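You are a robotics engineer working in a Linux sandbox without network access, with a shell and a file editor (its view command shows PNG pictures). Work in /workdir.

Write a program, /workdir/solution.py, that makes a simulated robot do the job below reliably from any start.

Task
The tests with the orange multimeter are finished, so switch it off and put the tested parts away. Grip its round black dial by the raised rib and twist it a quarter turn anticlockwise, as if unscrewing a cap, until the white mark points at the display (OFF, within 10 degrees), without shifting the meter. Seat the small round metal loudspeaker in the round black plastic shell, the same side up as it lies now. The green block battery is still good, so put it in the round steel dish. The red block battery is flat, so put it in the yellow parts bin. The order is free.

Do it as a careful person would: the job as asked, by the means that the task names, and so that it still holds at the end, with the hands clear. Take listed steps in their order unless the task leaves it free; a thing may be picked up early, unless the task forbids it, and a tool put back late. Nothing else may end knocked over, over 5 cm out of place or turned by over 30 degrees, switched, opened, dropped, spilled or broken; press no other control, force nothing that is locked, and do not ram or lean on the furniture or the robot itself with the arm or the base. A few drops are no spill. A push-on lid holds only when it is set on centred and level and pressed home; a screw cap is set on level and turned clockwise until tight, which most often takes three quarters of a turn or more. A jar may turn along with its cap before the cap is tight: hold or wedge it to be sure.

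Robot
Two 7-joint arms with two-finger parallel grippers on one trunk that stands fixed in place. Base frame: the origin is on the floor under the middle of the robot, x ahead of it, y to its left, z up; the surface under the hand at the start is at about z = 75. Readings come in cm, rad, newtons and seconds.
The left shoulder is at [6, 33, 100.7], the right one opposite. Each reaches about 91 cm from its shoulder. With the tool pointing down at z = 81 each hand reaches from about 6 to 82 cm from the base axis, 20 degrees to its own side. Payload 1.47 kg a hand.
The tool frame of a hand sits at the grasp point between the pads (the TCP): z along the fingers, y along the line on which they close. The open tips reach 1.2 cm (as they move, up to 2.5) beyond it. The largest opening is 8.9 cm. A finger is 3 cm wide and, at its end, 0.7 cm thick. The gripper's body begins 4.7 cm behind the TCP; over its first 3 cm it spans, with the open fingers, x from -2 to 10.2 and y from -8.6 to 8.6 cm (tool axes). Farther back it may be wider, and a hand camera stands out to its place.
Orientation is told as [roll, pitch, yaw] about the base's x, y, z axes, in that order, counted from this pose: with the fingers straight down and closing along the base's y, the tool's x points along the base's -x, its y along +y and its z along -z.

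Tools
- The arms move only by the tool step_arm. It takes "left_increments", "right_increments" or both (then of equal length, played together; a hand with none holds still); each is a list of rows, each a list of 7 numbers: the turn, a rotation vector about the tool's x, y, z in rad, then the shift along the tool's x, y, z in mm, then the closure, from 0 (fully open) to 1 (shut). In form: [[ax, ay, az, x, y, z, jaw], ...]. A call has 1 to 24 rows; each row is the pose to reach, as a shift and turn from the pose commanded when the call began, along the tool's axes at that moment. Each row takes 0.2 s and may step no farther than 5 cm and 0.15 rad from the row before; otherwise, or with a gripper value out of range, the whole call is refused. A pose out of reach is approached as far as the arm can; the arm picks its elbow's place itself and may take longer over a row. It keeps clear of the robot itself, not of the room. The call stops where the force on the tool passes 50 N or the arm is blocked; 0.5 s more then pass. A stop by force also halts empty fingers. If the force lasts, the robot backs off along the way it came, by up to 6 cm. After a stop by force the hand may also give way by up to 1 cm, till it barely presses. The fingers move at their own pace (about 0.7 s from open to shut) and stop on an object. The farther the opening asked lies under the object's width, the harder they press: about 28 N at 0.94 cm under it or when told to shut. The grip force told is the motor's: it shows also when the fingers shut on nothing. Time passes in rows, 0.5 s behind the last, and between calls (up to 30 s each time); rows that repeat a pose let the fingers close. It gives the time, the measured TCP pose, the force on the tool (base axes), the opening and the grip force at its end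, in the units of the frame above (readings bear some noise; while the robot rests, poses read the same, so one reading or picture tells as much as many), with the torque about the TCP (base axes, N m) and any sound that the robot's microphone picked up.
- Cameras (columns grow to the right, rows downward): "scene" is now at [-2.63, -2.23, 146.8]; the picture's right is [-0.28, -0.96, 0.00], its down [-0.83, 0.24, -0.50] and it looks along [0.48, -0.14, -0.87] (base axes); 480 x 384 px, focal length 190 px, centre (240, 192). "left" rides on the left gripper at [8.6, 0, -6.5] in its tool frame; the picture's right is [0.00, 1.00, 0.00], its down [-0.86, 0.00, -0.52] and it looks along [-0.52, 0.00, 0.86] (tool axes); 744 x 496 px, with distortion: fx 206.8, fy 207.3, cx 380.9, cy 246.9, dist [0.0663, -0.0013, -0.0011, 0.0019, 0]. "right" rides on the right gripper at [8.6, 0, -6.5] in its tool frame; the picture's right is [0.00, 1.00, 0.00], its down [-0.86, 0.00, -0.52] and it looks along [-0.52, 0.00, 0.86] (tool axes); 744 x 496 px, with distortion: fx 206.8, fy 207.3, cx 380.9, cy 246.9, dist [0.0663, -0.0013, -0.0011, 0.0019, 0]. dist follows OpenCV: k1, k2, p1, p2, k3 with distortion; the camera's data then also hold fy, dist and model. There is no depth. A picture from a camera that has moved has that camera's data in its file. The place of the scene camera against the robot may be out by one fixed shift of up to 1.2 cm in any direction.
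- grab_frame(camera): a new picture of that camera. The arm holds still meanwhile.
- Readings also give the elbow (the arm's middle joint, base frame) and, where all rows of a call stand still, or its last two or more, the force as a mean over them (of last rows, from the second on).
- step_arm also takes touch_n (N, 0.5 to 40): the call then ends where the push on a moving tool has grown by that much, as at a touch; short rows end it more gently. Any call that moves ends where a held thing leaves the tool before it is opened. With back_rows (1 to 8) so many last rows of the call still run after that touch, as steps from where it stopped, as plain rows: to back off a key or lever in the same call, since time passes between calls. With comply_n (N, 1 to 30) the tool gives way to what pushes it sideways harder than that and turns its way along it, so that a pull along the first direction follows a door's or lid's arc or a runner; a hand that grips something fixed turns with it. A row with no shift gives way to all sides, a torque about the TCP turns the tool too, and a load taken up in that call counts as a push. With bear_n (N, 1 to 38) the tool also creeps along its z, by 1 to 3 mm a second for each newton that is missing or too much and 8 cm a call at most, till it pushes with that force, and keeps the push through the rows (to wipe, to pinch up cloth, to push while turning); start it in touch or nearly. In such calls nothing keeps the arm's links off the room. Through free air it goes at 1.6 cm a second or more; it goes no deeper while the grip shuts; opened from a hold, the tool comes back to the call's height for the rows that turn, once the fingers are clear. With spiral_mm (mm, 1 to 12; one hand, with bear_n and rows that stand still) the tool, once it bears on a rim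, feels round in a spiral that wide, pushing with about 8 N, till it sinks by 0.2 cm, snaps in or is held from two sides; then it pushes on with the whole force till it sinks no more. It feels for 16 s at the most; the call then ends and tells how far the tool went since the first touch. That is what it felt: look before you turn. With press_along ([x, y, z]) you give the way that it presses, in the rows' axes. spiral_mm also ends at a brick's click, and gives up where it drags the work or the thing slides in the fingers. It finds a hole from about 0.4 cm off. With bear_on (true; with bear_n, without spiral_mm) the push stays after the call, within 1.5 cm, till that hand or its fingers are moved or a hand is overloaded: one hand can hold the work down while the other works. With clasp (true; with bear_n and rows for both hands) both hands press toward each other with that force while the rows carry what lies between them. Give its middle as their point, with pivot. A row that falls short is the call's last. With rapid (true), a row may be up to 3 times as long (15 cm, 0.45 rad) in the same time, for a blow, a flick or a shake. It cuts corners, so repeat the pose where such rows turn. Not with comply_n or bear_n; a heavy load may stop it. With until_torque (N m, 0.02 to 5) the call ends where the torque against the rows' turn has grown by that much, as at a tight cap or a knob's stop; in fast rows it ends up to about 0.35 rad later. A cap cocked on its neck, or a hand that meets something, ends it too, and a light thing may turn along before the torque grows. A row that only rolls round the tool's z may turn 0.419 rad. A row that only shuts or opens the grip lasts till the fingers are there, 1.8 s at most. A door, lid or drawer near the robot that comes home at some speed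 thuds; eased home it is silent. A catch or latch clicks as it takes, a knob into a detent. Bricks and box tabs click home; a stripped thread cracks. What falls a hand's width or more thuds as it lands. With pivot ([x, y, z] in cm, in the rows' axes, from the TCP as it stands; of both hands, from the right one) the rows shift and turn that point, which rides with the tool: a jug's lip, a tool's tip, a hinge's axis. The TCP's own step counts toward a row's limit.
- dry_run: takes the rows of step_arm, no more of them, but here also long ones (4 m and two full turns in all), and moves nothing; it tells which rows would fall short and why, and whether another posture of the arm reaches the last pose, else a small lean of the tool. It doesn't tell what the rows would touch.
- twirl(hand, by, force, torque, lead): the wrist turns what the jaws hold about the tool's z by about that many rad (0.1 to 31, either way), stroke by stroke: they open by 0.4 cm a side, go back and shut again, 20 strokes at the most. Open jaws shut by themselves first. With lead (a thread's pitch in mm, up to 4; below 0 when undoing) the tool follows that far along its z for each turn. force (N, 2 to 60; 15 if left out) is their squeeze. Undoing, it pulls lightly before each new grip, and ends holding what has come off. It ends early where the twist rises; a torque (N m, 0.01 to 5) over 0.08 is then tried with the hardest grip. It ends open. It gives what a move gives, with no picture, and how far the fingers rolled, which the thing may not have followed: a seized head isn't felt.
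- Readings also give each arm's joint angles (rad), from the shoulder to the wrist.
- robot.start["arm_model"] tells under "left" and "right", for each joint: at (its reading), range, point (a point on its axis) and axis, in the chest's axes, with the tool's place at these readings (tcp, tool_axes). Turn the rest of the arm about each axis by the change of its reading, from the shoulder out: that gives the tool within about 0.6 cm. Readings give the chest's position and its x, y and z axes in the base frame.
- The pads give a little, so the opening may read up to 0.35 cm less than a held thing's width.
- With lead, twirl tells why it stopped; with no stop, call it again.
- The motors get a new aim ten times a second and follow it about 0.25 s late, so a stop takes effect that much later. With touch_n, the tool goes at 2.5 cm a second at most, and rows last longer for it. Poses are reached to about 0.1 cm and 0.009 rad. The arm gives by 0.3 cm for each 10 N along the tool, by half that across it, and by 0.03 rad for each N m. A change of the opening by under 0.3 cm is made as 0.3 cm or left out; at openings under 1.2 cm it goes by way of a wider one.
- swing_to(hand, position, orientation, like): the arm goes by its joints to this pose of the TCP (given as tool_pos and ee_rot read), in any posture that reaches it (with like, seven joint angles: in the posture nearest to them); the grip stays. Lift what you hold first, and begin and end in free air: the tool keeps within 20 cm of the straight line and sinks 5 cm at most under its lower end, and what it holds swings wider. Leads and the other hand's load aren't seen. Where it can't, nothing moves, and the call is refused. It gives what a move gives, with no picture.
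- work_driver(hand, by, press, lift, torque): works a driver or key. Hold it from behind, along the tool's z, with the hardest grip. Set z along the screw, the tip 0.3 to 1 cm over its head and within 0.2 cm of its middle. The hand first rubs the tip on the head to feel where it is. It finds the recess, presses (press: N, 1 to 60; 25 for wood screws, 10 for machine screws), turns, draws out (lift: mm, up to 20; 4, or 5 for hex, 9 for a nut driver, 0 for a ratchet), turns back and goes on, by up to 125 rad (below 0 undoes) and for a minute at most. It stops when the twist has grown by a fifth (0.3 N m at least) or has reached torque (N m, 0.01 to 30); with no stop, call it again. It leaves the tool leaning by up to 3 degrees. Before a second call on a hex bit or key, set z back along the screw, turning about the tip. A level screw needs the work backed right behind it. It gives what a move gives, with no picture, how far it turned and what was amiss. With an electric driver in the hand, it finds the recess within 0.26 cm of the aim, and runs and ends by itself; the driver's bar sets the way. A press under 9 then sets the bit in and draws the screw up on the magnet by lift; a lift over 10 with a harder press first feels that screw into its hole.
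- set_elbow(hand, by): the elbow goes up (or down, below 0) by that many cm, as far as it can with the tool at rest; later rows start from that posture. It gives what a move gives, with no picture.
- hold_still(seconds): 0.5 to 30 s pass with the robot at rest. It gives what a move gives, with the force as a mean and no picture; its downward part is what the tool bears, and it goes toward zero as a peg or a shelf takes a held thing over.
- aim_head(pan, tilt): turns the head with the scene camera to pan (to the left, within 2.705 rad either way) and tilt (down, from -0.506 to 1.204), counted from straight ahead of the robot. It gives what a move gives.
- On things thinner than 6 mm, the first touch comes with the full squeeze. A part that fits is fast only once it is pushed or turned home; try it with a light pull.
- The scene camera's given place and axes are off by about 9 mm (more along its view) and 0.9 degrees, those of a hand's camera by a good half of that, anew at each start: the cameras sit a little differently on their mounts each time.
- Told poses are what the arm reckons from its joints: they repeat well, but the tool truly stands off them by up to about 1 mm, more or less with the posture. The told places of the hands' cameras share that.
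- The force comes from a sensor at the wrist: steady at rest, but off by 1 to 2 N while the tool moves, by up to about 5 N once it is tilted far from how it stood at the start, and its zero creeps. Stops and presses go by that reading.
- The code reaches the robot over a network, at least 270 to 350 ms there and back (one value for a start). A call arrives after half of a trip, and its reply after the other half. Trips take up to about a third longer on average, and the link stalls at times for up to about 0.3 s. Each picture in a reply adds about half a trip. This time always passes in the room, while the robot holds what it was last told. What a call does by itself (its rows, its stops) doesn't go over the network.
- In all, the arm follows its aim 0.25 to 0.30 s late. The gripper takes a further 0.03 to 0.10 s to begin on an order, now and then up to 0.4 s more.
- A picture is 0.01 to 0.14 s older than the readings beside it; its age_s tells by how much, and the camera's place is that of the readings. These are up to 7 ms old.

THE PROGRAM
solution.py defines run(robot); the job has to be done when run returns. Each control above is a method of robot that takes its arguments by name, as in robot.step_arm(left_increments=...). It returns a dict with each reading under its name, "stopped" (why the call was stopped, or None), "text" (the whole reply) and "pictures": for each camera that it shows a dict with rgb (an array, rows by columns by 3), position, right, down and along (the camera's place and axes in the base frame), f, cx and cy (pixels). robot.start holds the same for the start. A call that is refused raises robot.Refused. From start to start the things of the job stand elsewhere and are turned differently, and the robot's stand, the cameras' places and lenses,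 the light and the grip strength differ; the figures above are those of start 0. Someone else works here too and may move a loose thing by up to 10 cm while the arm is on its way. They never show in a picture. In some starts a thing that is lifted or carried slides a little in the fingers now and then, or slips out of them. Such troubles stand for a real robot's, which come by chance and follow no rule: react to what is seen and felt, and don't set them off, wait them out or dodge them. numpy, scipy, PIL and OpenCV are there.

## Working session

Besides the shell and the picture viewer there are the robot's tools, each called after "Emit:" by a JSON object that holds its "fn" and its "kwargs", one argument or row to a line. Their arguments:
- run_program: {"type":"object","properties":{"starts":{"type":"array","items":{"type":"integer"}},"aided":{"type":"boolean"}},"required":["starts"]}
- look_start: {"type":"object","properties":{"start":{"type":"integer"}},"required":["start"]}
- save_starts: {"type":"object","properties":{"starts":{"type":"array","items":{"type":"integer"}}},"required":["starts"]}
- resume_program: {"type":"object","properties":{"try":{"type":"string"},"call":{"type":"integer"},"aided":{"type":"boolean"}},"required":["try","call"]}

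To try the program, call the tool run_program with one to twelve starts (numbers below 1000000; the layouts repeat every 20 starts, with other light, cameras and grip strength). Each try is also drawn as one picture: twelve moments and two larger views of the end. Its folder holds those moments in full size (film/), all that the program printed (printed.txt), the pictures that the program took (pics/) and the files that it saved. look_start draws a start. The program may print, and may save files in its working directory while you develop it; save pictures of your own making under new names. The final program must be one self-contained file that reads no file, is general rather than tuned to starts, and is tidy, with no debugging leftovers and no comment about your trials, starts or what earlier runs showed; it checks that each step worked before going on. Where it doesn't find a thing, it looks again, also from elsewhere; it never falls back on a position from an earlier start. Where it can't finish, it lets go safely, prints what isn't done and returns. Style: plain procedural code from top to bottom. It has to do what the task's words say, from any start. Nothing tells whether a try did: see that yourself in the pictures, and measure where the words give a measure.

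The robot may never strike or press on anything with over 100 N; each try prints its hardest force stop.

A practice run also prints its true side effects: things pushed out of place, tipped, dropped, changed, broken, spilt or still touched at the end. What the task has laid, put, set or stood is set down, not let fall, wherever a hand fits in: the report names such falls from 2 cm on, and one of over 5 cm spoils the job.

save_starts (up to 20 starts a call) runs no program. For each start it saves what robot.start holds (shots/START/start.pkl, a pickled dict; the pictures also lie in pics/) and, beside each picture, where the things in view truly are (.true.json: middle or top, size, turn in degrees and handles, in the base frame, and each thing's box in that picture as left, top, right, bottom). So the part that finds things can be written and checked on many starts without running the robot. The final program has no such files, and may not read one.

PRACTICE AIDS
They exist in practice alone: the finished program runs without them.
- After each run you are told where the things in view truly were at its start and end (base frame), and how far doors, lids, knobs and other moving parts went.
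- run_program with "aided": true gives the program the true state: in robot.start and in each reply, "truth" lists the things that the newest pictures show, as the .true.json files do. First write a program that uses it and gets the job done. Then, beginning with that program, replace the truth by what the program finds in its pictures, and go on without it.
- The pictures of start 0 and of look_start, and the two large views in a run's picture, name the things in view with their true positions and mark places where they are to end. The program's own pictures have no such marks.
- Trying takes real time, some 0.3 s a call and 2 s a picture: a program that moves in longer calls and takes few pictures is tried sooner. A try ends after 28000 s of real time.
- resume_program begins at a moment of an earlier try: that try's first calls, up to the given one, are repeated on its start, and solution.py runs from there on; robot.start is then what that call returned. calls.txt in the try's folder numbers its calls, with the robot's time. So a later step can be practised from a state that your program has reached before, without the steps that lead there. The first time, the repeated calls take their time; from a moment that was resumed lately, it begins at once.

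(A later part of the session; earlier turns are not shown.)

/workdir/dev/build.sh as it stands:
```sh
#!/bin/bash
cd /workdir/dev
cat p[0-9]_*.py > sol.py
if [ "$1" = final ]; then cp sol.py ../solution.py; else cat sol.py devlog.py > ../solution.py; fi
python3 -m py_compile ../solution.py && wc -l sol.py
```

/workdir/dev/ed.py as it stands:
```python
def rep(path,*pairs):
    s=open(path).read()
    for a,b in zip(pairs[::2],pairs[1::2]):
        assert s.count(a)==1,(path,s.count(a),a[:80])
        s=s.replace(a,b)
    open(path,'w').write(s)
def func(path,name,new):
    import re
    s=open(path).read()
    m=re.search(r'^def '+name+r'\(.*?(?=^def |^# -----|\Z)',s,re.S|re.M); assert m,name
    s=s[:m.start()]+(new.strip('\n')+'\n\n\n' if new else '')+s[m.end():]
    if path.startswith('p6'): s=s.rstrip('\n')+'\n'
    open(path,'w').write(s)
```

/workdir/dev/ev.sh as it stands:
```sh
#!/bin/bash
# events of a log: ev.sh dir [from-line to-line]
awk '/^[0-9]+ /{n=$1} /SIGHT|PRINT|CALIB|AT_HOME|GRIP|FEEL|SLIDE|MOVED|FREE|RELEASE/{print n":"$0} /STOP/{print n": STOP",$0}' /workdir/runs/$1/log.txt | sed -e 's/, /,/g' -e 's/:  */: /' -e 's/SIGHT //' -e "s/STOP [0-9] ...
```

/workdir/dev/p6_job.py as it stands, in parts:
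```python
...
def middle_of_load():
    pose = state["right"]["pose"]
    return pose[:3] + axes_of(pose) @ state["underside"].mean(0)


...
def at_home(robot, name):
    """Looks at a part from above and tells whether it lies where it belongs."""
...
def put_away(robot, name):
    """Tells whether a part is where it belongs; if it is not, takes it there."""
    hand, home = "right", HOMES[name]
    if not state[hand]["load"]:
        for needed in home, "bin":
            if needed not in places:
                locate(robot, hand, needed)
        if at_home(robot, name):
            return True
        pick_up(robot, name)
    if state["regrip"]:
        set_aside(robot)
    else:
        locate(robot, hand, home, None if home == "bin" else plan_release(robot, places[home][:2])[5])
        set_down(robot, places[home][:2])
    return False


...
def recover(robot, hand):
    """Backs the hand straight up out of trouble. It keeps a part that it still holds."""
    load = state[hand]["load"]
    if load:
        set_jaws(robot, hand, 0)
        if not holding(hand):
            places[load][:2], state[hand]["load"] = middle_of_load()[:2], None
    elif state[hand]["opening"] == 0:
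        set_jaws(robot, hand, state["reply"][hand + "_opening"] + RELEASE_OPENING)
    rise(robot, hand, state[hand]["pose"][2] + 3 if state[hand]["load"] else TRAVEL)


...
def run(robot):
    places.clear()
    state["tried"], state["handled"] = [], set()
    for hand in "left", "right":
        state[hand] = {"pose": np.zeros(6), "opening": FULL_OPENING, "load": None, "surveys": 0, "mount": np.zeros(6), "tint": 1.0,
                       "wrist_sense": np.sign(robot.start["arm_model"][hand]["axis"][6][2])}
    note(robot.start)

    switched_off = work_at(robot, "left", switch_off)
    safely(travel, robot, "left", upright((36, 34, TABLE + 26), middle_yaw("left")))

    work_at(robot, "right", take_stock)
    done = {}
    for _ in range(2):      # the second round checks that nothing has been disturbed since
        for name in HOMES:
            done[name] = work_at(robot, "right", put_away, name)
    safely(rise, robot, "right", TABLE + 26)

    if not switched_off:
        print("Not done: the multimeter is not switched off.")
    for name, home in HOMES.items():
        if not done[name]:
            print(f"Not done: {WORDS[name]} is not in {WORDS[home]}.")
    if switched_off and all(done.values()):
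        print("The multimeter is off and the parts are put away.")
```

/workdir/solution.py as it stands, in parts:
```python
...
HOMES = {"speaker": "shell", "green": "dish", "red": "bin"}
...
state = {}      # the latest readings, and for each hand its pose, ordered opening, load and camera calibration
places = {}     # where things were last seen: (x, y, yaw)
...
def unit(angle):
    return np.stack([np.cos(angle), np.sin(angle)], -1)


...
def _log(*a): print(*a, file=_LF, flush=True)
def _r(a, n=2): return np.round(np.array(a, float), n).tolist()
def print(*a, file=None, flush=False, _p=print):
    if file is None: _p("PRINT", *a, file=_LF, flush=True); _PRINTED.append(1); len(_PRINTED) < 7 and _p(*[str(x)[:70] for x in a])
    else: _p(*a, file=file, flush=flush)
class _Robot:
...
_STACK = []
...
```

Emit:
{"fn": "run_program", "kwargs": {
  "starts": [204,11,17,308,318,300,302,303]
}}

```text
start 204: the program ran to its end; ended at 281 s after 168 calls; force stops 0; side effects: none; picture: runs/016_start204/film.png
truly, at the start (base frame, cm): multimeter dial middle [34.5, 30.0, 78.4], turned to 90.0 degrees (shut 0.0, open 90.0); spare loudspeaker middle [51.6, -17.9, 75.9], turned -165.0 degrees; round speaker shell middle [51.0, -4.0, 75.8], turned -90.0 degrees; green nine volt battery middle [55.3, -26.2, 75.8], turned 179.0 degrees; screw dish top [38.0, -12.0, 76.4], turned -90.0 degrees; red nine volt battery middle [48.1, -24.3, 75.8], turned -11.0 degrees; scrap box top [48.0, -39.0, 75.4], turned -90.0 degrees; black probe middle [45.0, 8.0, 75.7], turned 8.0 degrees; red probe middle [43.5, 4.5, 75.7], turned 8.0 degrees; small motor middle [47.7, 14.6, 76.0], turned -122.0 degrees; cut mains lead middle [45.0, 15.2, 75.4];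 charging plug middle [59.2, 9.0, 75.3], turned 10.0 degrees; red test lead middle [31.2, 9.4, 75.7]; black test lead middle [32.3, 14.3, 75.9]; glue gun cord middle [51.8, 21.2, 75.7]; roll of clear tape middle [35.0, 19.2, 75.9], turned -90.0 degrees
truly, at the end (base frame, cm): multimeter dial middle [34.3, 29.9, 78.4], turned to 0.0 degrees (shut 0.0, open 90.0); spare loudspeaker middle [51.0, -4.1, 76.8], turned -150.0 degrees; round speaker shell middle [51.0, -4.1, 75.8], turned -88.0 degrees; green nine volt battery middle [38.5, -11.8, 77.2], turned 149.0 degrees; screw dish top [38.0, -12.0, 76.4], turned -90.0 degrees; red nine volt battery middle [45.5, -39.1, 76.2], turned 2.0 degrees; scrap box top [48.0, -39.0, 75.4], turned -90.0 degrees; parts bin middle [48.0, -39.0, 81.3], turned -90.0 degrees; meter hold button middle [39.4, 29.8, 78.3], slid to -0.0 (shut 0.0, open 0.2); black lead plug middle [29.8, 24.8, 79.0], turned -53.0 degrees; multimeter middle [35.3, 30.6, 77.0], turned -53.0 degrees; red lead plug middle [30.9, 23.4, 79.0], turned -53.0 degrees; power jack middle [38.1, 22.7, 75.4], turned -110.0 degrees; charging port board middle [42.7, 24.5, 75.2], turned -108.0 degrees; roll of clear tape middle [35.0, 19.2, 75.9], turned -90.0 degrees; small spray bottle trigger middle [77.0, -41.9, 93.0], turned to -0.0 degrees (shut 0.0, open 20.0)
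truly, parts that move: multimeter dial turns from 0 (shut) to 90 (open) degrees: 90 at the start, -1.1 to 90 on the way, 0 at the end; meter hold button slides from 0 (shut) to 2 (open) mm: -0 at the start, -0 to -0 on the way, -0 at the end; speaker key slides from 0 (shut) to 2 (open) mm: -0 at the start, -0 to -0 on the way, -0 at the end; glue gun trigger slides from 0 (shut) to 11 (open) mm: -0 at the start, -0 to -0 on the way, -0 at the end; small spray bottle trigger turns from 0 (shut) to 20 (open) degrees: -0 at the start, -0 to -0 on the way, -0 at the end
The multimeter is off and the parts are put away.

start 11: the program ran to its end; ended at 280 s after 167 calls; force stops 0; side effects: none; picture: runs/016_start11/film.png
truly, at the start (base frame, cm): multimeter dial middle [34.5, 30.0, 78.4], turned to 90.0 degrees (shut 0.0, open 90.0); spare loudspeaker middle [42.3, -24.5, 75.9], turned 170.0 degrees; round speaker shell middle [51.0, -4.0, 75.8], turned -90.0 degrees; green nine volt battery middle [29.9, -34.3, 75.8], turned 21.0 degrees; screw dish top [38.0, -12.0, 76.4], turned -90.0 degrees; red nine volt battery middle [50.3, -13.1, 75.8], turned 70.0 degrees; scrap box top [48.0, -39.0, 75.4], turned -90.0 degrees; red probe middle [43.5, 4.5, 75.7], turned 8.0 degrees; black probe middle [45.0, 8.0, 75.7], turned 8.0 degrees; phone charger middle [67.0, -0.4, 77.1], turned -70.0 degrees; charging plug middle [59.2, 9.0, 75.3], turned 10.0 degrees; charging cable middle [62.4, -7.0, 75.2]; small motor middle [47.7, 14.6, 76.0], turned -122.0 degrees; parts bin middle [48.0, -39.0, 81.2], turned -90.0 degrees; cut mains lead middle [45.0, 15.2, 75.4]; steel parts dish middle [38.0, -12.0, 77.1], turned -90.0 degrees
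truly, at the end (base frame, cm): multimeter dial middle [34.6, 30.0, 78.4], turned to -0.1 degrees (shut 0.0, open 90.0); spare loudspeaker middle [51.2, -3.9, 76.8], turned 170.0 degrees; round speaker shell middle [51.1, -4.0, 75.8], turned -90.0 degrees; green nine volt battery middle [37.7, -11.7, 77.2], turned 156.0 degrees; screw dish top [38.0, -12.0, 76.4], turned -90.0 degrees; red nine volt battery middle [45.3, -39.1, 76.2], turned 0.0 degrees; scrap box top [48.0, -39.0, 75.4], turned -90.0 degrees; parts bin middle [48.0, -39.0, 81.3], turned -90.0 degrees; meter hold button middle [39.7, 30.0, 78.3], slid to -0.0 (shut 0.0, open 0.2); black lead plug middle [30.1, 24.9, 79.0], turned -53.0 degrees; red lead plug middle [31.2, 23.5, 79.0], turned -53.0 degrees; multimeter middle [35.6, 30.8, 77.0], turned -53.0 degrees; power jack middle [38.1, 22.7, 75.4], turned -110.0 degrees; charging port board middle [42.7, 24.5, 75.2], turned -108.0 degrees; roll of clear tape middle [35.0, 19.2, 75.9], turned -90.0 degrees; blue screwdriver middle [46.3, 42.9, 75.9], turned 174.0 degrees
truly, parts that move: multimeter dial turns from 0 (shut) to 90 (open) degrees: 90 at the start, -0.8 to 90 on the way, -0.1 at the end; meter hold button slides from 0 (shut) to 2 (open) mm: -0 at the start, -0 to -0 on the way, -0 at the end; glue gun trigger slides from 0 (shut) to 11 (open) mm: -0 at the start, -0 to -0 on the way, -0 at the end; speaker key slides from 0 (shut) to 2 (open) mm: -0 at the start, -0 to -0 on the way, -0 at the end; small spray bottle trigger turns from 0 (shut) to 20 (open) degrees: -0 at the start, -0 to -0 on the way, -0 at the end
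The last look did not show the red battery
The multimeter is off and the parts are put away.

start 17: the program ran to its end; ended at 260 s after 163 calls; force stops 0; side effects: none; picture: runs/016_start17/film.png
truly, at the start (base frame, cm): multimeter dial middle [34.5, 30.0, 78.4], turned to 90.0 degrees (shut 0.0, open 90.0); spare loudspeaker middle [59.4, -25.0, 75.9], turned -162.0 degrees; round speaker shell middle [49.9, -4.1, 75.8], turned 75.0 degrees; green nine volt battery middle [31.9, -37.2, 75.8], turned -155.0 degrees; screw dish top [36.4, -8.4, 76.4], turned 175.0 degrees; red nine volt battery middle [49.0, -12.9, 75.8], turned 161.0 degrees; scrap box top [48.0, -39.0, 75.4], turned -90.0 degrees; parts bin middle [48.0, -39.0, 81.2], turned -90.0 degrees; black probe middle [45.0, 8.0, 75.7], turned 8.0 degrees; red probe middle [43.5, 4.5, 75.7], turned 8.0 degrees; small motor middle [47.7, 14.6, 76.0], turned -122.0 degrees; cut mains lead middle [45.0, 15.2, 75.4]; charging plug middle [59.2, 9.0, 75.3], turned 10.0 degrees; red test lead middle [31.2, 9.4, 75.7]; black test lead middle [32.3, 14.3, 75.9]; glue gun cord middle [51.8, 21.2, 75.7]
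truly, at the end (base frame, cm): multimeter dial middle [34.6, 30.0, 78.4], turned to 0.2 degrees (shut 0.0, open 90.0); spare loudspeaker middle [49.9, -4.0, 76.8], turned -101.0 degrees; round speaker shell middle [49.9, -4.1, 75.8], turned 76.0 degrees; green nine volt battery middle [36.8, -8.3, 77.2], turned -154.0 degrees; screw dish top [36.4, -8.4, 76.4], turned 175.0 degrees; red nine volt battery middle [45.4, -39.0, 76.2], turned -180.0 degrees; scrap box top [48.0, -39.0, 75.4], turned -90.0 degrees; parts bin middle [48.0, -39.0, 81.3], turned -90.0 degrees; meter hold button middle [39.6, 29.9, 78.3], slid to -0.0 (shut 0.0, open 0.2); black lead plug middle [30.0, 24.9, 79.0], turned -53.0 degrees; multimeter middle [35.5, 30.7, 77.0], turned -53.0 degrees; red lead plug middle [31.1, 23.5, 79.0], turned -53.0 degrees; power jack middle [38.1, 22.7, 75.4], turned -110.0 degrees; charging port board middle [42.7, 24.5, 75.2], turned -108.0 degrees; roll of clear tape middle [35.0, 19.2, 75.9], turned -90.0 degrees; small spray bottle trigger middle [77.0, -41.9, 93.0], turned to -0.0 degrees (shut 0.0, open 20.0)
truly, parts that move: multimeter dial turns from 0 (shut) to 90 (open) degrees: 90 at the start, -0.7 to 90 on the way, 0.2 at the end; meter hold button slides from 0 (shut) to 2 (open) mm: -0 at the start, -0 to -0 on the way, -0 at the end; small spray bottle trigger turns from 0 (shut) to 20 (open) degrees: -0 at the start, -0 to -0 on the way, -0 at the end; speaker key slides from 0 (shut) to 2 (open) mm: -0 at the start, -0 to -0 on the way, -0 at the end
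The multimeter is off and the parts are put away.

start 308: the program ran to its end; ended at 289 s after 170 calls; force stops 0; side effects: none; picture: runs/016_start308/film.png
truly, at the start (base frame, cm): multimeter dial middle [34.5, 25.0, 78.4], turned to 90.0 degrees (shut 0.0, open 90.0); spare loudspeaker middle [56.7, -32.2, 75.9], turned 89.0 degrees; round speaker shell middle [47.5, -13.5, 75.8], turned -174.0 degrees; green nine volt battery middle [62.6, -38.4, 75.8], turned 92.0 degrees; screw dish top [34.4, -14.8, 76.4], turned 83.0 degrees; red nine volt battery middle [51.3, -20.9, 75.8], turned -149.0 degrees; scrap box top [48.0, -44.0, 75.4], turned -90.0 degrees; parts bin middle [48.0, -44.0, 81.2], turned -90.0 degrees; black probe middle [45.0, 3.0, 75.7], turned 8.0 degrees; red probe middle [43.5, -0.5, 75.7], turned 8.0 degrees; small motor middle [47.7, 9.6, 76.0], turned -122.0 degrees; cut mains lead middle [45.0, 10.2, 75.4]; charging plug middle [59.2, 4.0, 75.3], turned 10.0 degrees; red test lead middle [31.2, 4.4, 75.7]; glue gun cord middle [51.8, 16.2, 75.7]; black test lead middle [32.3, 9.3, 75.9]
truly, at the end (base frame, cm): multimeter dial middle [34.5, 25.0, 78.4], turned to -0.1 degrees (shut 0.0, open 90.0); spare loudspeaker middle [47.6, -13.5, 76.8], turned 88.0 degrees; round speaker shell middle [47.6, -13.5, 75.8], turned -174.0 degrees; green nine volt battery middle [34.5, -15.2, 77.2], turned -116.0 degrees; screw dish top [34.4, -14.8, 76.4], turned 83.0 degrees; red nine volt battery middle [45.5, -44.1, 76.2], turned -180.0 degrees; scrap box top [48.0, -44.0, 75.4], turned -90.0 degrees; parts bin middle [48.0, -44.0, 81.3], turned -90.0 degrees; meter hold button middle [39.5, 24.9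, 78.3], slid to -0.0 (shut 0.0, open 0.2); multimeter middle [35.4, 25.7, 77.0], turned -52.0 degrees; black lead plug middle [30.0, 19.8, 79.0], turned -52.0 degrees; red lead plug middle [31.1, 18.4, 79.0], turned -52.0 degrees; blue screwdriver middle [46.3, 37.9, 75.9], turned 174.0 degrees; charging port board middle [42.7, 19.5, 75.2], turned -108.0 degrees; power jack middle [38.1, 17.7, 75.4], turned -110.0 degrees; ribbon cable middle [50.0, 47.3, 76.9], its own corners [[47.1, 49.7, 76.2], [47.0, 45.1, 76.2], [51.6, 45.0, 78.8], [51.6, 49.6, 78.8]], 47% lying open
truly, parts that move: multimeter dial turns from 0 (shut) to 90 (open) degrees: 90 at the start, -1 to 90 on the way, -0.1 at the end; meter hold button slides from 0 (shut) to 2 (open) mm: -0 at the start, -0 to -0 on the way, -0 at the end; glue gun trigger slides from 0 (shut) to 11 (open) mm: -0 at the start, -0 to -0 on the way, -0 at the end; speaker key slides from 0 (shut) to 2 (open) mm: -0 at the start, -0 to -0 on the way, -0 at the end; hash key slides from 0 (shut) to 2 (open) mm: -0 at the start, -0 to -0 on the way, -0 at the end; redial key slides from 0 (shut) to 2 (open) mm: -0 at the start, -0 to -0 on the way, -0 at the end; zero key slides from 0 (shut) to 2 (open) mm: -0 at the start, -0 to -0 on the way, -0 at the end; small spray bottle trigger turns from 0 (shut) to 20 (open) degrees: -0 at the start, -0 to -0 on the way, -0 at the end
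The last look did not show the green battery
The multimeter is off and the parts are put away.

start 318: the program ran to its end; ended at 282 s after 165 calls; force stops 0; side effects: none; picture: runs/016_start318/film.png
truly, at the start (base frame, cm): multimeter dial middle [34.5, 20.0, 78.4], turned to 90.0 degrees (shut 0.0, open 90.0); spare loudspeaker middle [57.8, -43.8, 75.9], turned 96.0 degrees; round speaker shell middle [51.0, -14.0, 75.8], turned -90.0 degrees; green nine volt battery middle [51.8, -34.4, 75.8], turned -6.0 degrees; screw dish top [36.6, -26.7, 76.4], turned -3.0 degrees; red nine volt battery middle [52.3, -24.8, 75.8], turned 116.0 degrees; scrap box top [40.9, -49.2, 75.4], turned 90.0 degrees; parts bin middle [40.9, -49.2, 81.2], turned 90.0 degrees; black probe middle [45.0, -2.0, 75.7], turned 8.0 degrees; red probe middle [43.5, -5.5, 75.7], turned 8.0 degrees; small motor middle [47.7, 4.6, 76.0], turned -122.0 degrees; cut mains lead middle [45.0, 5.2, 75.4]; charging plug middle [59.2, -1.0, 75.3], turned 10.0 degrees; glue gun cord middle [51.8, 11.2, 75.7]; red test lead middle [31.2, -0.6, 75.7]; black test lead middle [32.3, 4.3, 75.9]
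truly, at the end (base frame, cm): multimeter dial middle [34.5, 20.0, 78.4], turned to 0.1 degrees (shut 0.0, open 90.0); spare loudspeaker middle [51.0, -13.9, 76.8], turned 95.0 degrees; round speaker shell middle [51.0, -14.0, 75.8], turned -90.0 degrees; green nine volt battery middle [36.8, -27.0, 77.2], turned -51.0 degrees; screw dish top [36.6, -26.7, 76.4], turned -3.0 degrees; red nine volt battery middle [40.4, -49.2, 76.2], turned -179.0 degrees; scrap box top [40.9, -49.2, 75.4], turned 90.0 degrees; parts bin middle [40.9, -49.2, 81.3], turned 90.0 degrees; meter hold button middle [39.6, 20.0, 78.3], slid to -0.0 (shut 0.0, open 0.2); multimeter middle [35.5, 20.7, 77.0], turned -53.0 degrees; telephone base middle [44.1, 44.9, 76.7], turned -91.0 degrees; ribbon cable middle [50.0, 42.3, 76.9], its own corners [[47.0, 44.7, 76.2], [47.0, 40.1, 76.2], [51.5, 40.0, 78.8], [51.6, 44.6, 78.8]], 47% lying open; black lead plug middle [30.0, 14.9, 79.0], turned -53.0 degrees; blue screwdriver middle [46.3, 32.9, 75.9], turned 174.0 degrees; red lead plug middle [31.1, 13.5, 79.0], turned -53.0 degrees; steel parts dish middle [36.6, -26.7, 77.1], turned -3.0 degrees
truly, parts that move: multimeter dial turns from 0 (shut) to 90 (open) degrees: 90 at the start, -1.1 to 90 on the way, 0.1 at the end; meter hold button slides from 0 (shut) to 2 (open) mm: -0 at the start, -0 to -0 on the way, -0 at the end; speaker key slides from 0 (shut) to 2 (open) mm: -0 at the start, -0 to -0 on the way, -0 at the end; redial key slides from 0 (shut) to 2 (open) mm: -0 at the start, -0 to -0 on the way, -0 at the end; glue gun trigger slides from 0 (shut) to 11 (open) mm: -0 at the start, -0 to -0 on the way, -0 at the end; hash key slides from 0 (shut) to 2 (open) mm: -0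 at the start, -0 to -0 on the way, -0 at the end; pause key slides from 0 (shut) to 2 (open) mm: -0 at the start, -0 to -0 on the way, -0 at the end; zero key slides from 0 (shut) to 2 (open) mm: -0 at the start, -0 to -0 on the way, -0 at the end
The multimeter is off and the parts are put away.

start 300: the program ran to its end; ended at 305 s after 183 calls; force stops 0; side effects: none; picture: runs/016_start300/film.png
truly, at the start (base frame, cm): multimeter dial middle [34.5, 30.0, 78.4], turned to 90.0 degrees (shut 0.0, open 90.0); spare loudspeaker middle [59.4, -18.2, 75.9], turned -13.0 degrees; round speaker shell middle [51.0, -4.0, 75.8], turned -90.0 degrees; green nine volt battery middle [31.7, -38.8, 75.8], turned 57.0 degrees; screw dish top [34.0, -12.7, 76.4], turned 10.0 degrees; red nine volt battery middle [42.6, -27.1, 75.8], turned 30.0 degrees; scrap box top [48.0, -39.0, 75.4], turned -90.0 degrees; red probe middle [43.5, 4.5, 75.7], turned 8.0 degrees; black probe middle [45.0, 8.0, 75.7], turned 8.0 degrees; small motor middle [47.7, 14.6, 76.0], turned -122.0 degrees; cut mains lead middle [45.0, 15.2, 75.4]; charging plug middle [59.2, 9.0, 75.3], turned 10.0 degrees; steel parts dish middle [34.0, -12.7, 77.1], turned 10.0 degrees; red test lead middle [31.2, 9.4, 75.7]; parts bin middle [48.0, -39.0, 81.2], turned -90.0 degrees; charging cable middle [62.4, -7.0, 75.2]
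truly, at the end (base frame, cm): multimeter dial middle [34.6, 30.0, 78.4], turned to 0.2 degrees (shut 0.0, open 90.0); spare loudspeaker middle [51.0, -4.1, 76.8], turned 17.0 degrees; round speaker shell middle [51.0, -4.0, 75.8], turned -90.0 degrees; green nine volt battery middle [33.7, -12.9, 77.2], turned 69.0 degrees; screw dish top [34.0, -12.7, 76.4], turned 10.0 degrees; red nine volt battery middle [45.6, -39.0, 76.2], turned 1.0 degrees; scrap box top [48.0, -39.0, 75.4], turned -90.0 degrees; parts bin middle [48.0, -39.0, 81.3], turned -90.0 degrees; meter hold button middle [39.6, 30.0, 78.3], slid to -0.0 (shut 0.0, open 0.2); black lead plug middle [30.0, 24.9, 79.0], turned -53.0 degrees; red lead plug middle [31.1, 23.5, 79.0], turned -53.0 degrees; multimeter middle [35.5, 30.8, 77.0], turned -53.0 degrees; power jack middle [38.1, 22.7, 75.4], turned -110.0 degrees; charging port board middle [42.7, 24.5, 75.2], turned -108.0 degrees; roll of clear tape middle [34.9, 19.2, 75.9], turned -90.0 degrees; small spray bottle trigger middle [77.0, -41.9, 93.0], turned to -0.0 degrees (shut 0.0, open 20.0)
truly, parts that move: multimeter dial turns from 0 (shut) to 90 (open) degrees: 90 at the start, -0.9 to 90 on the way, 0.2 at the end; meter hold button slides from 0 (shut) to 2 (open) mm: -0 at the start, -0 to -0 on the way, -0 at the end; speaker key slides from 0 (shut) to 2 (open) mm: -0 at the start, -0 to -0 on the way, -0 at the end; socket board switch turns from -12 (shut) to 12 (open) degrees: -12 at the start, -12 to -12 on the way, -12 at the end; small spray bottle trigger turns from 0 (shut) to 20 (open) degrees: -0 at the start, -0 to -0 on the way, -0 at the end
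The multimeter is off and the parts are put away.

start 302: the program ran to its end; ended at 283 s after 166 calls; force stops 0; side effects: none; picture: runs/016_start302/film.png
truly, at the start (base frame, cm): multimeter dial middle [29.5, 20.0, 78.4], turned to 90.0 degrees (shut 0.0, open 90.0); spare loudspeaker middle [55.0, -32.2, 75.9], turned -102.0 degrees; round speaker shell middle [46.0, -14.0, 75.8], turned -90.0 degrees; green nine volt battery middle [36.5, -37.3, 75.8], turned -144.0 degrees; screw dish top [33.4, -23.7, 76.4], turned -95.0 degrees; red nine volt battery middle [46.8, -25.8, 75.8], turned -93.0 degrees; scrap box top [43.0, -49.0, 75.4], turned -90.0 degrees; parts bin middle [43.0, -49.0, 81.2], turned -90.0 degrees; steel parts dish middle [33.4, -23.7, 77.1], turned -95.0 degrees; black probe middle [40.0, -2.0, 75.7], turned 8.0 degrees; red probe middle [38.5, -5.5, 75.7], turned 8.0 degrees; small motor middle [42.7, 4.6, 76.0], turned -122.0 degrees; cut mains lead middle [40.0, 5.2, 75.4]; red test lead middle [26.2, -0.6, 75.7]; black test lead middle [27.3, 4.3, 75.9]; roll of clear tape middle [29.9, 9.2, 75.9], turned -90.0 degrees
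truly, at the end (base frame, cm): multimeter dial middle [29.7, 20.0, 78.4], turned to 0.2 degrees (shut 0.0, open 90.0); spare loudspeaker middle [45.9, -13.9, 76.8], turned -98.0 degrees; round speaker shell middle [45.9, -13.9, 75.8], turned -90.0 degrees; green nine volt battery middle [33.1, -23.5, 77.2], turned 140.0 degrees; screw dish top [33.4, -23.7, 76.4], turned -95.0 degrees; red nine volt battery middle [40.4, -49.0, 76.2], turned 180.0 degrees; scrap box top [43.0, -49.0, 75.4], turned -90.0 degrees; parts bin middle [43.0, -49.0, 81.3], turned -90.0 degrees; speaker key middle [46.0, 38.5, 80.4], slid to -0.0 (shut 0.0, open 0.2); meter hold button middle [34.7, 20.0, 78.3], slid to -0.0 (shut 0.0, open 0.2); ribbon cable middle [45.0, 42.3, 76.9], its own corners [[42.0, 44.7, 76.2], [42.0, 40.1, 76.2], [46.5, 40.0, 78.8], [46.6, 44.6, 78.8]], 47% lying open; blue screwdriver middle [41.3, 32.9, 75.9], turned 174.0 degrees; telephone base middle [39.1, 44.9, 76.7], turned -91.0 degrees; multimeter middle [30.6, 20.8, 77.0], turned -53.0 degrees; telephone cover middle [52.2, 44.7, 77.9], turned -91.0 degrees; glue gun middle [49.2, 20.0, 76.5], turned -68.0 degrees
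truly, parts that move: multimeter dial turns from 0 (shut) to 90 (open) degrees: 90 at the start, -0.9 to 90 on the way, 0.2 at the end; speaker key slides from 0 (shut) to 2 (open) mm: -0 at the start, -0 to -0 on the way, -0 at the end; meter hold button slides from 0 (shut) to 2 (open) mm: -0 at the start, -0 to -0 on the way, -0 at the end; glue gun trigger slides from 0 (shut) to 11 (open) mm: -0 at the start, -0 to -0 on the way, -0 at the end; redial key slides from 0 (shut) to 2 (open) mm: -0 at the start, -0 to -0 on the way, -0 at the end; pause key slides from 0 (shut) to 2 (open) mm: -0 at the start, -0 to -0 on the way, -0 at the end; hash key slides from 0 (shut) to 2 (open) mm: -0 at the start, -0 to -0 on the way, -0 at the end; nine key slides from 0 (shut) to 2 (open) mm: -0 at the start, -0 to -0 on the way, -0 at the end
The multimeter is off and the parts are put away.

start 303: the program ran to its end; ended at 313 s after 198 calls; force stops 0; side effects: none; picture: runs/016_start303/film.png
truly, at the start (base frame, cm): multimeter dial middle [34.5, 25.0, 78.4], turned to 90.0 degrees (shut 0.0, open 90.0); spare loudspeaker middle [53.9, -39.4, 75.9], turned -48.0 degrees; round speaker shell middle [50.7, -10.8, 75.8], turned -170.0 degrees; green nine volt battery middle [58.7, -29.0, 75.8], turned 169.0 degrees; screw dish top [36.1, -15.6, 76.4], turned -167.0 degrees; red nine volt battery middle [31.0, -27.9, 75.8], turned -174.0 degrees; scrap box top [34.5, -43.1, 75.4], turned 178.0 degrees; small motor middle [47.7, 9.6, 76.0], turned -122.0 degrees; black probe middle [45.0, 3.0, 75.7], turned 8.0 degrees; red probe middle [43.5, -0.5, 75.7], turned 8.0 degrees; charging plug middle [59.2, 4.0, 75.3], turned 10.0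 degrees; cut mains lead middle [45.0, 10.2, 75.4]; glue gun cord middle [51.8, 16.2, 75.7]; parts bin middle [34.5, -43.1, 81.2], turned 178.0 degrees; phone charger middle [67.0, -5.4, 77.1], turned -70.0 degrees; charging cable middle [62.4, -12.0, 75.2]
truly, at the end (base frame, cm): multimeter dial middle [34.5, 25.0, 78.4], turned to -0.0 degrees (shut 0.0, open 90.0); spare loudspeaker middle [50.8, -10.6, 76.8], turned -47.0 degrees; round speaker shell middle [50.8, -10.6, 75.8], turned -171.0 degrees; green nine volt battery middle [36.3, -15.1, 77.2], turned 169.0 degrees; screw dish top [36.1, -15.6, 76.4], turned -167.0 degrees; red nine volt battery middle [34.6, -43.8, 76.2], turned -91.0 degrees; scrap box top [34.5, -43.1, 75.4], turned 178.0 degrees; parts bin middle [34.5, -43.1, 81.3], turned 178.0 degrees; meter hold button middle [39.6, 25.0, 78.3], slid to -0.0 (shut 0.0, open 0.2); multimeter middle [35.5, 25.8, 77.0], turned -52.0 degrees; black lead plug middle [30.0, 19.9, 79.0], turned -52.0 degrees; red lead plug middle [31.1, 18.5, 79.0], turned -52.0 degrees; blue screwdriver middle [46.3, 37.9, 75.9], turned 174.0 degrees; power jack middle [38.1, 17.7, 75.4], turned -110.0 degrees; charging port board middle [42.7, 19.5, 75.2], turned -108.0 degrees; ribbon cable middle [50.0, 47.3, 76.9], its own corners [[47.0, 49.7, 76.2], [47.0, 45.1, 76.2], [51.5, 45.0, 78.8], [51.6, 49.6, 78.8]], 47% lying open
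truly, parts that move: multimeter dial turns from 0 (shut) to 90 (open) degrees: 90 at the start, -0.9 to 90 on the way, -0 at the end; meter hold button slides from 0 (shut) to 2 (open) mm: -0 at the start, -0 to -0 on the way, -0 at the end; glue gun trigger slides from 0 (shut) to 11 (open) mm: -0 at the start, -0 to -0 on the way, -0 at the end; speaker key slides from 0 (shut) to 2 (open) mm: -0 at the start, -0 to -0 on the way, -0 at the end; hash key slides from 0 (shut) to 2 (open) mm: -0 at the start, -0 to -0 on the way, -0 at the end; redial key slides from 0 (shut) to 2 (open) mm: -0 at the start, -0 to -0 on the way, -0 at the end; zero key slides from 0 (shut) to 2 (open) mm: -0 at the start, -0 to -0 on the way, -0 at the end
The multimeter is off and the parts are put away.
```

```bash
cd /workdir/dev && python3 - <<'EOF'
from ed import *
rep('p6_job.py','''        if at_home(robot, name):
            return True
        pick_up(robot, name)
''','''        if at_home(robot, name) and name not in state["fallen"]:
            return True
        state["fallen"].discard(name)       # a part that fell into its place gets one try at being set down gently
        pick_up(robot, name)
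''','''            places[load][:2], state[hand]["load"] = middle_of_load()[:2], None
''','''            places[load][:2], state[hand]["load"] = middle_of_load()[:2], None
            state["fallen"].add(load)
''','''    state["tried"], state["handled"] = [], set()
''','''    state["tried"], state["handled"], state["fallen"] = [], set(), set()
''')
EOF
cat > faults.py <<'EOF'

# ================================================================ development fault injection
_FAULTS = {}
_inner_call = _Robot.__getattr__
def _faulty(self, method):
    call = _inner_call(self, method)
    if not _FAULTS:
        rng = np.random.default_rng(int(abs(sum(self.start["right_tool_pos"]) * 100)) + 7)
        for n in HOMES: _FAULTS[n] = [str(rng.choice(["drop", "drop", "droplate", "slide", "slidez", "home", "miss", "moved"]))]
        _FAULTS["rng"] = rng; print("FAULTS", {n: _FAULTS[n][0] for n in HOMES}.values())
    def wrapped_call(**k):
        load = state["right"]["load"] if "right" in state else None
        if method == "step_arm" and load and _FAULTS[load] and "right_increments" in k:
            rows = np.array(k["right_increments"]); kind = _FAULTS[load][0]
            lateral = np.linalg.norm(rows[-1, 3:5]) > 40 and len(k) == 1
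            late = any(s.startswith("set_down") for s in _STACK)
            if (kind == "drop" and lateral) or (kind == "droplate" and late and len(k) == 1):
                _FAULTS[load] = []
                rows = rows[:max(1, int(len(rows) * _FAULTS["rng"].uniform(0.3, 1.0)))][:20]
                rows = np.vstack([rows, rows[-1:], rows[-1:]]); rows[-3:, 6] = 0.3
                r = call(right_increments=rows.tolist()); r["stopped"] = "FAULT the thing left the tool"
                return r
        return call(**k)
    return wrapped_call
_Robot.__getattr__ = _faulty
_set_down, _pick_up, _sight = set_down, pick_up, sight
def set_down(robot, spot):
    load = state["right"]["load"]; kind = (_FAULTS[load] or [""])[0]; rng = _FAULTS["rng"]
    if kind in ("slide", "slidez"):
        _FAULTS[load] = []; state["underside"] += [rng.choice([-0.7, 0.7]), 0, 0] if kind == "slide" else [0, 0, -0.5]; _log("   FAULT", kind)
    if kind == "home":
        _FAULTS[load] = []; d = rng.uniform(2, 6) * unit(rng.uniform(-2.6, 0)); places[HOMES[load]][:2] += d; spot = places[HOMES[load]][:2]; _log("   FAULT home", _r(d))
    return _set_down(robot, spot)
def pick_up(robot, name):
    kind = (_FAULTS[name] or [""])[0]; rng = _FAULTS["rng"]
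    if kind in ("miss", "moved"):
        d = rng.uniform(1, 4 if kind == "miss" else 8) * unit(rng.uniform(-1, 2.5)); places[name][:2] += d; _log("   FAULT", kind, _r(d))
        if kind == "moved": _FAULTS[name] = []
    return _pick_up(robot, name)
def sight(name, views, centre, half):
    if _FAULTS.get(name) == ["miss"] and _STACK and _STACK[-1].startswith("pick_up"):
        _FAULTS[name] = []; return True
    return _sight(name, views, centre, half)
EOF
./build.sh && cat faults.py >> ../solution.py && python3 -m py_compile ../solution.py; sed -i 's/|RELEASE\//|RELEASE|FAULT\//' ev.sh
```

```text
1163 sol.py
```

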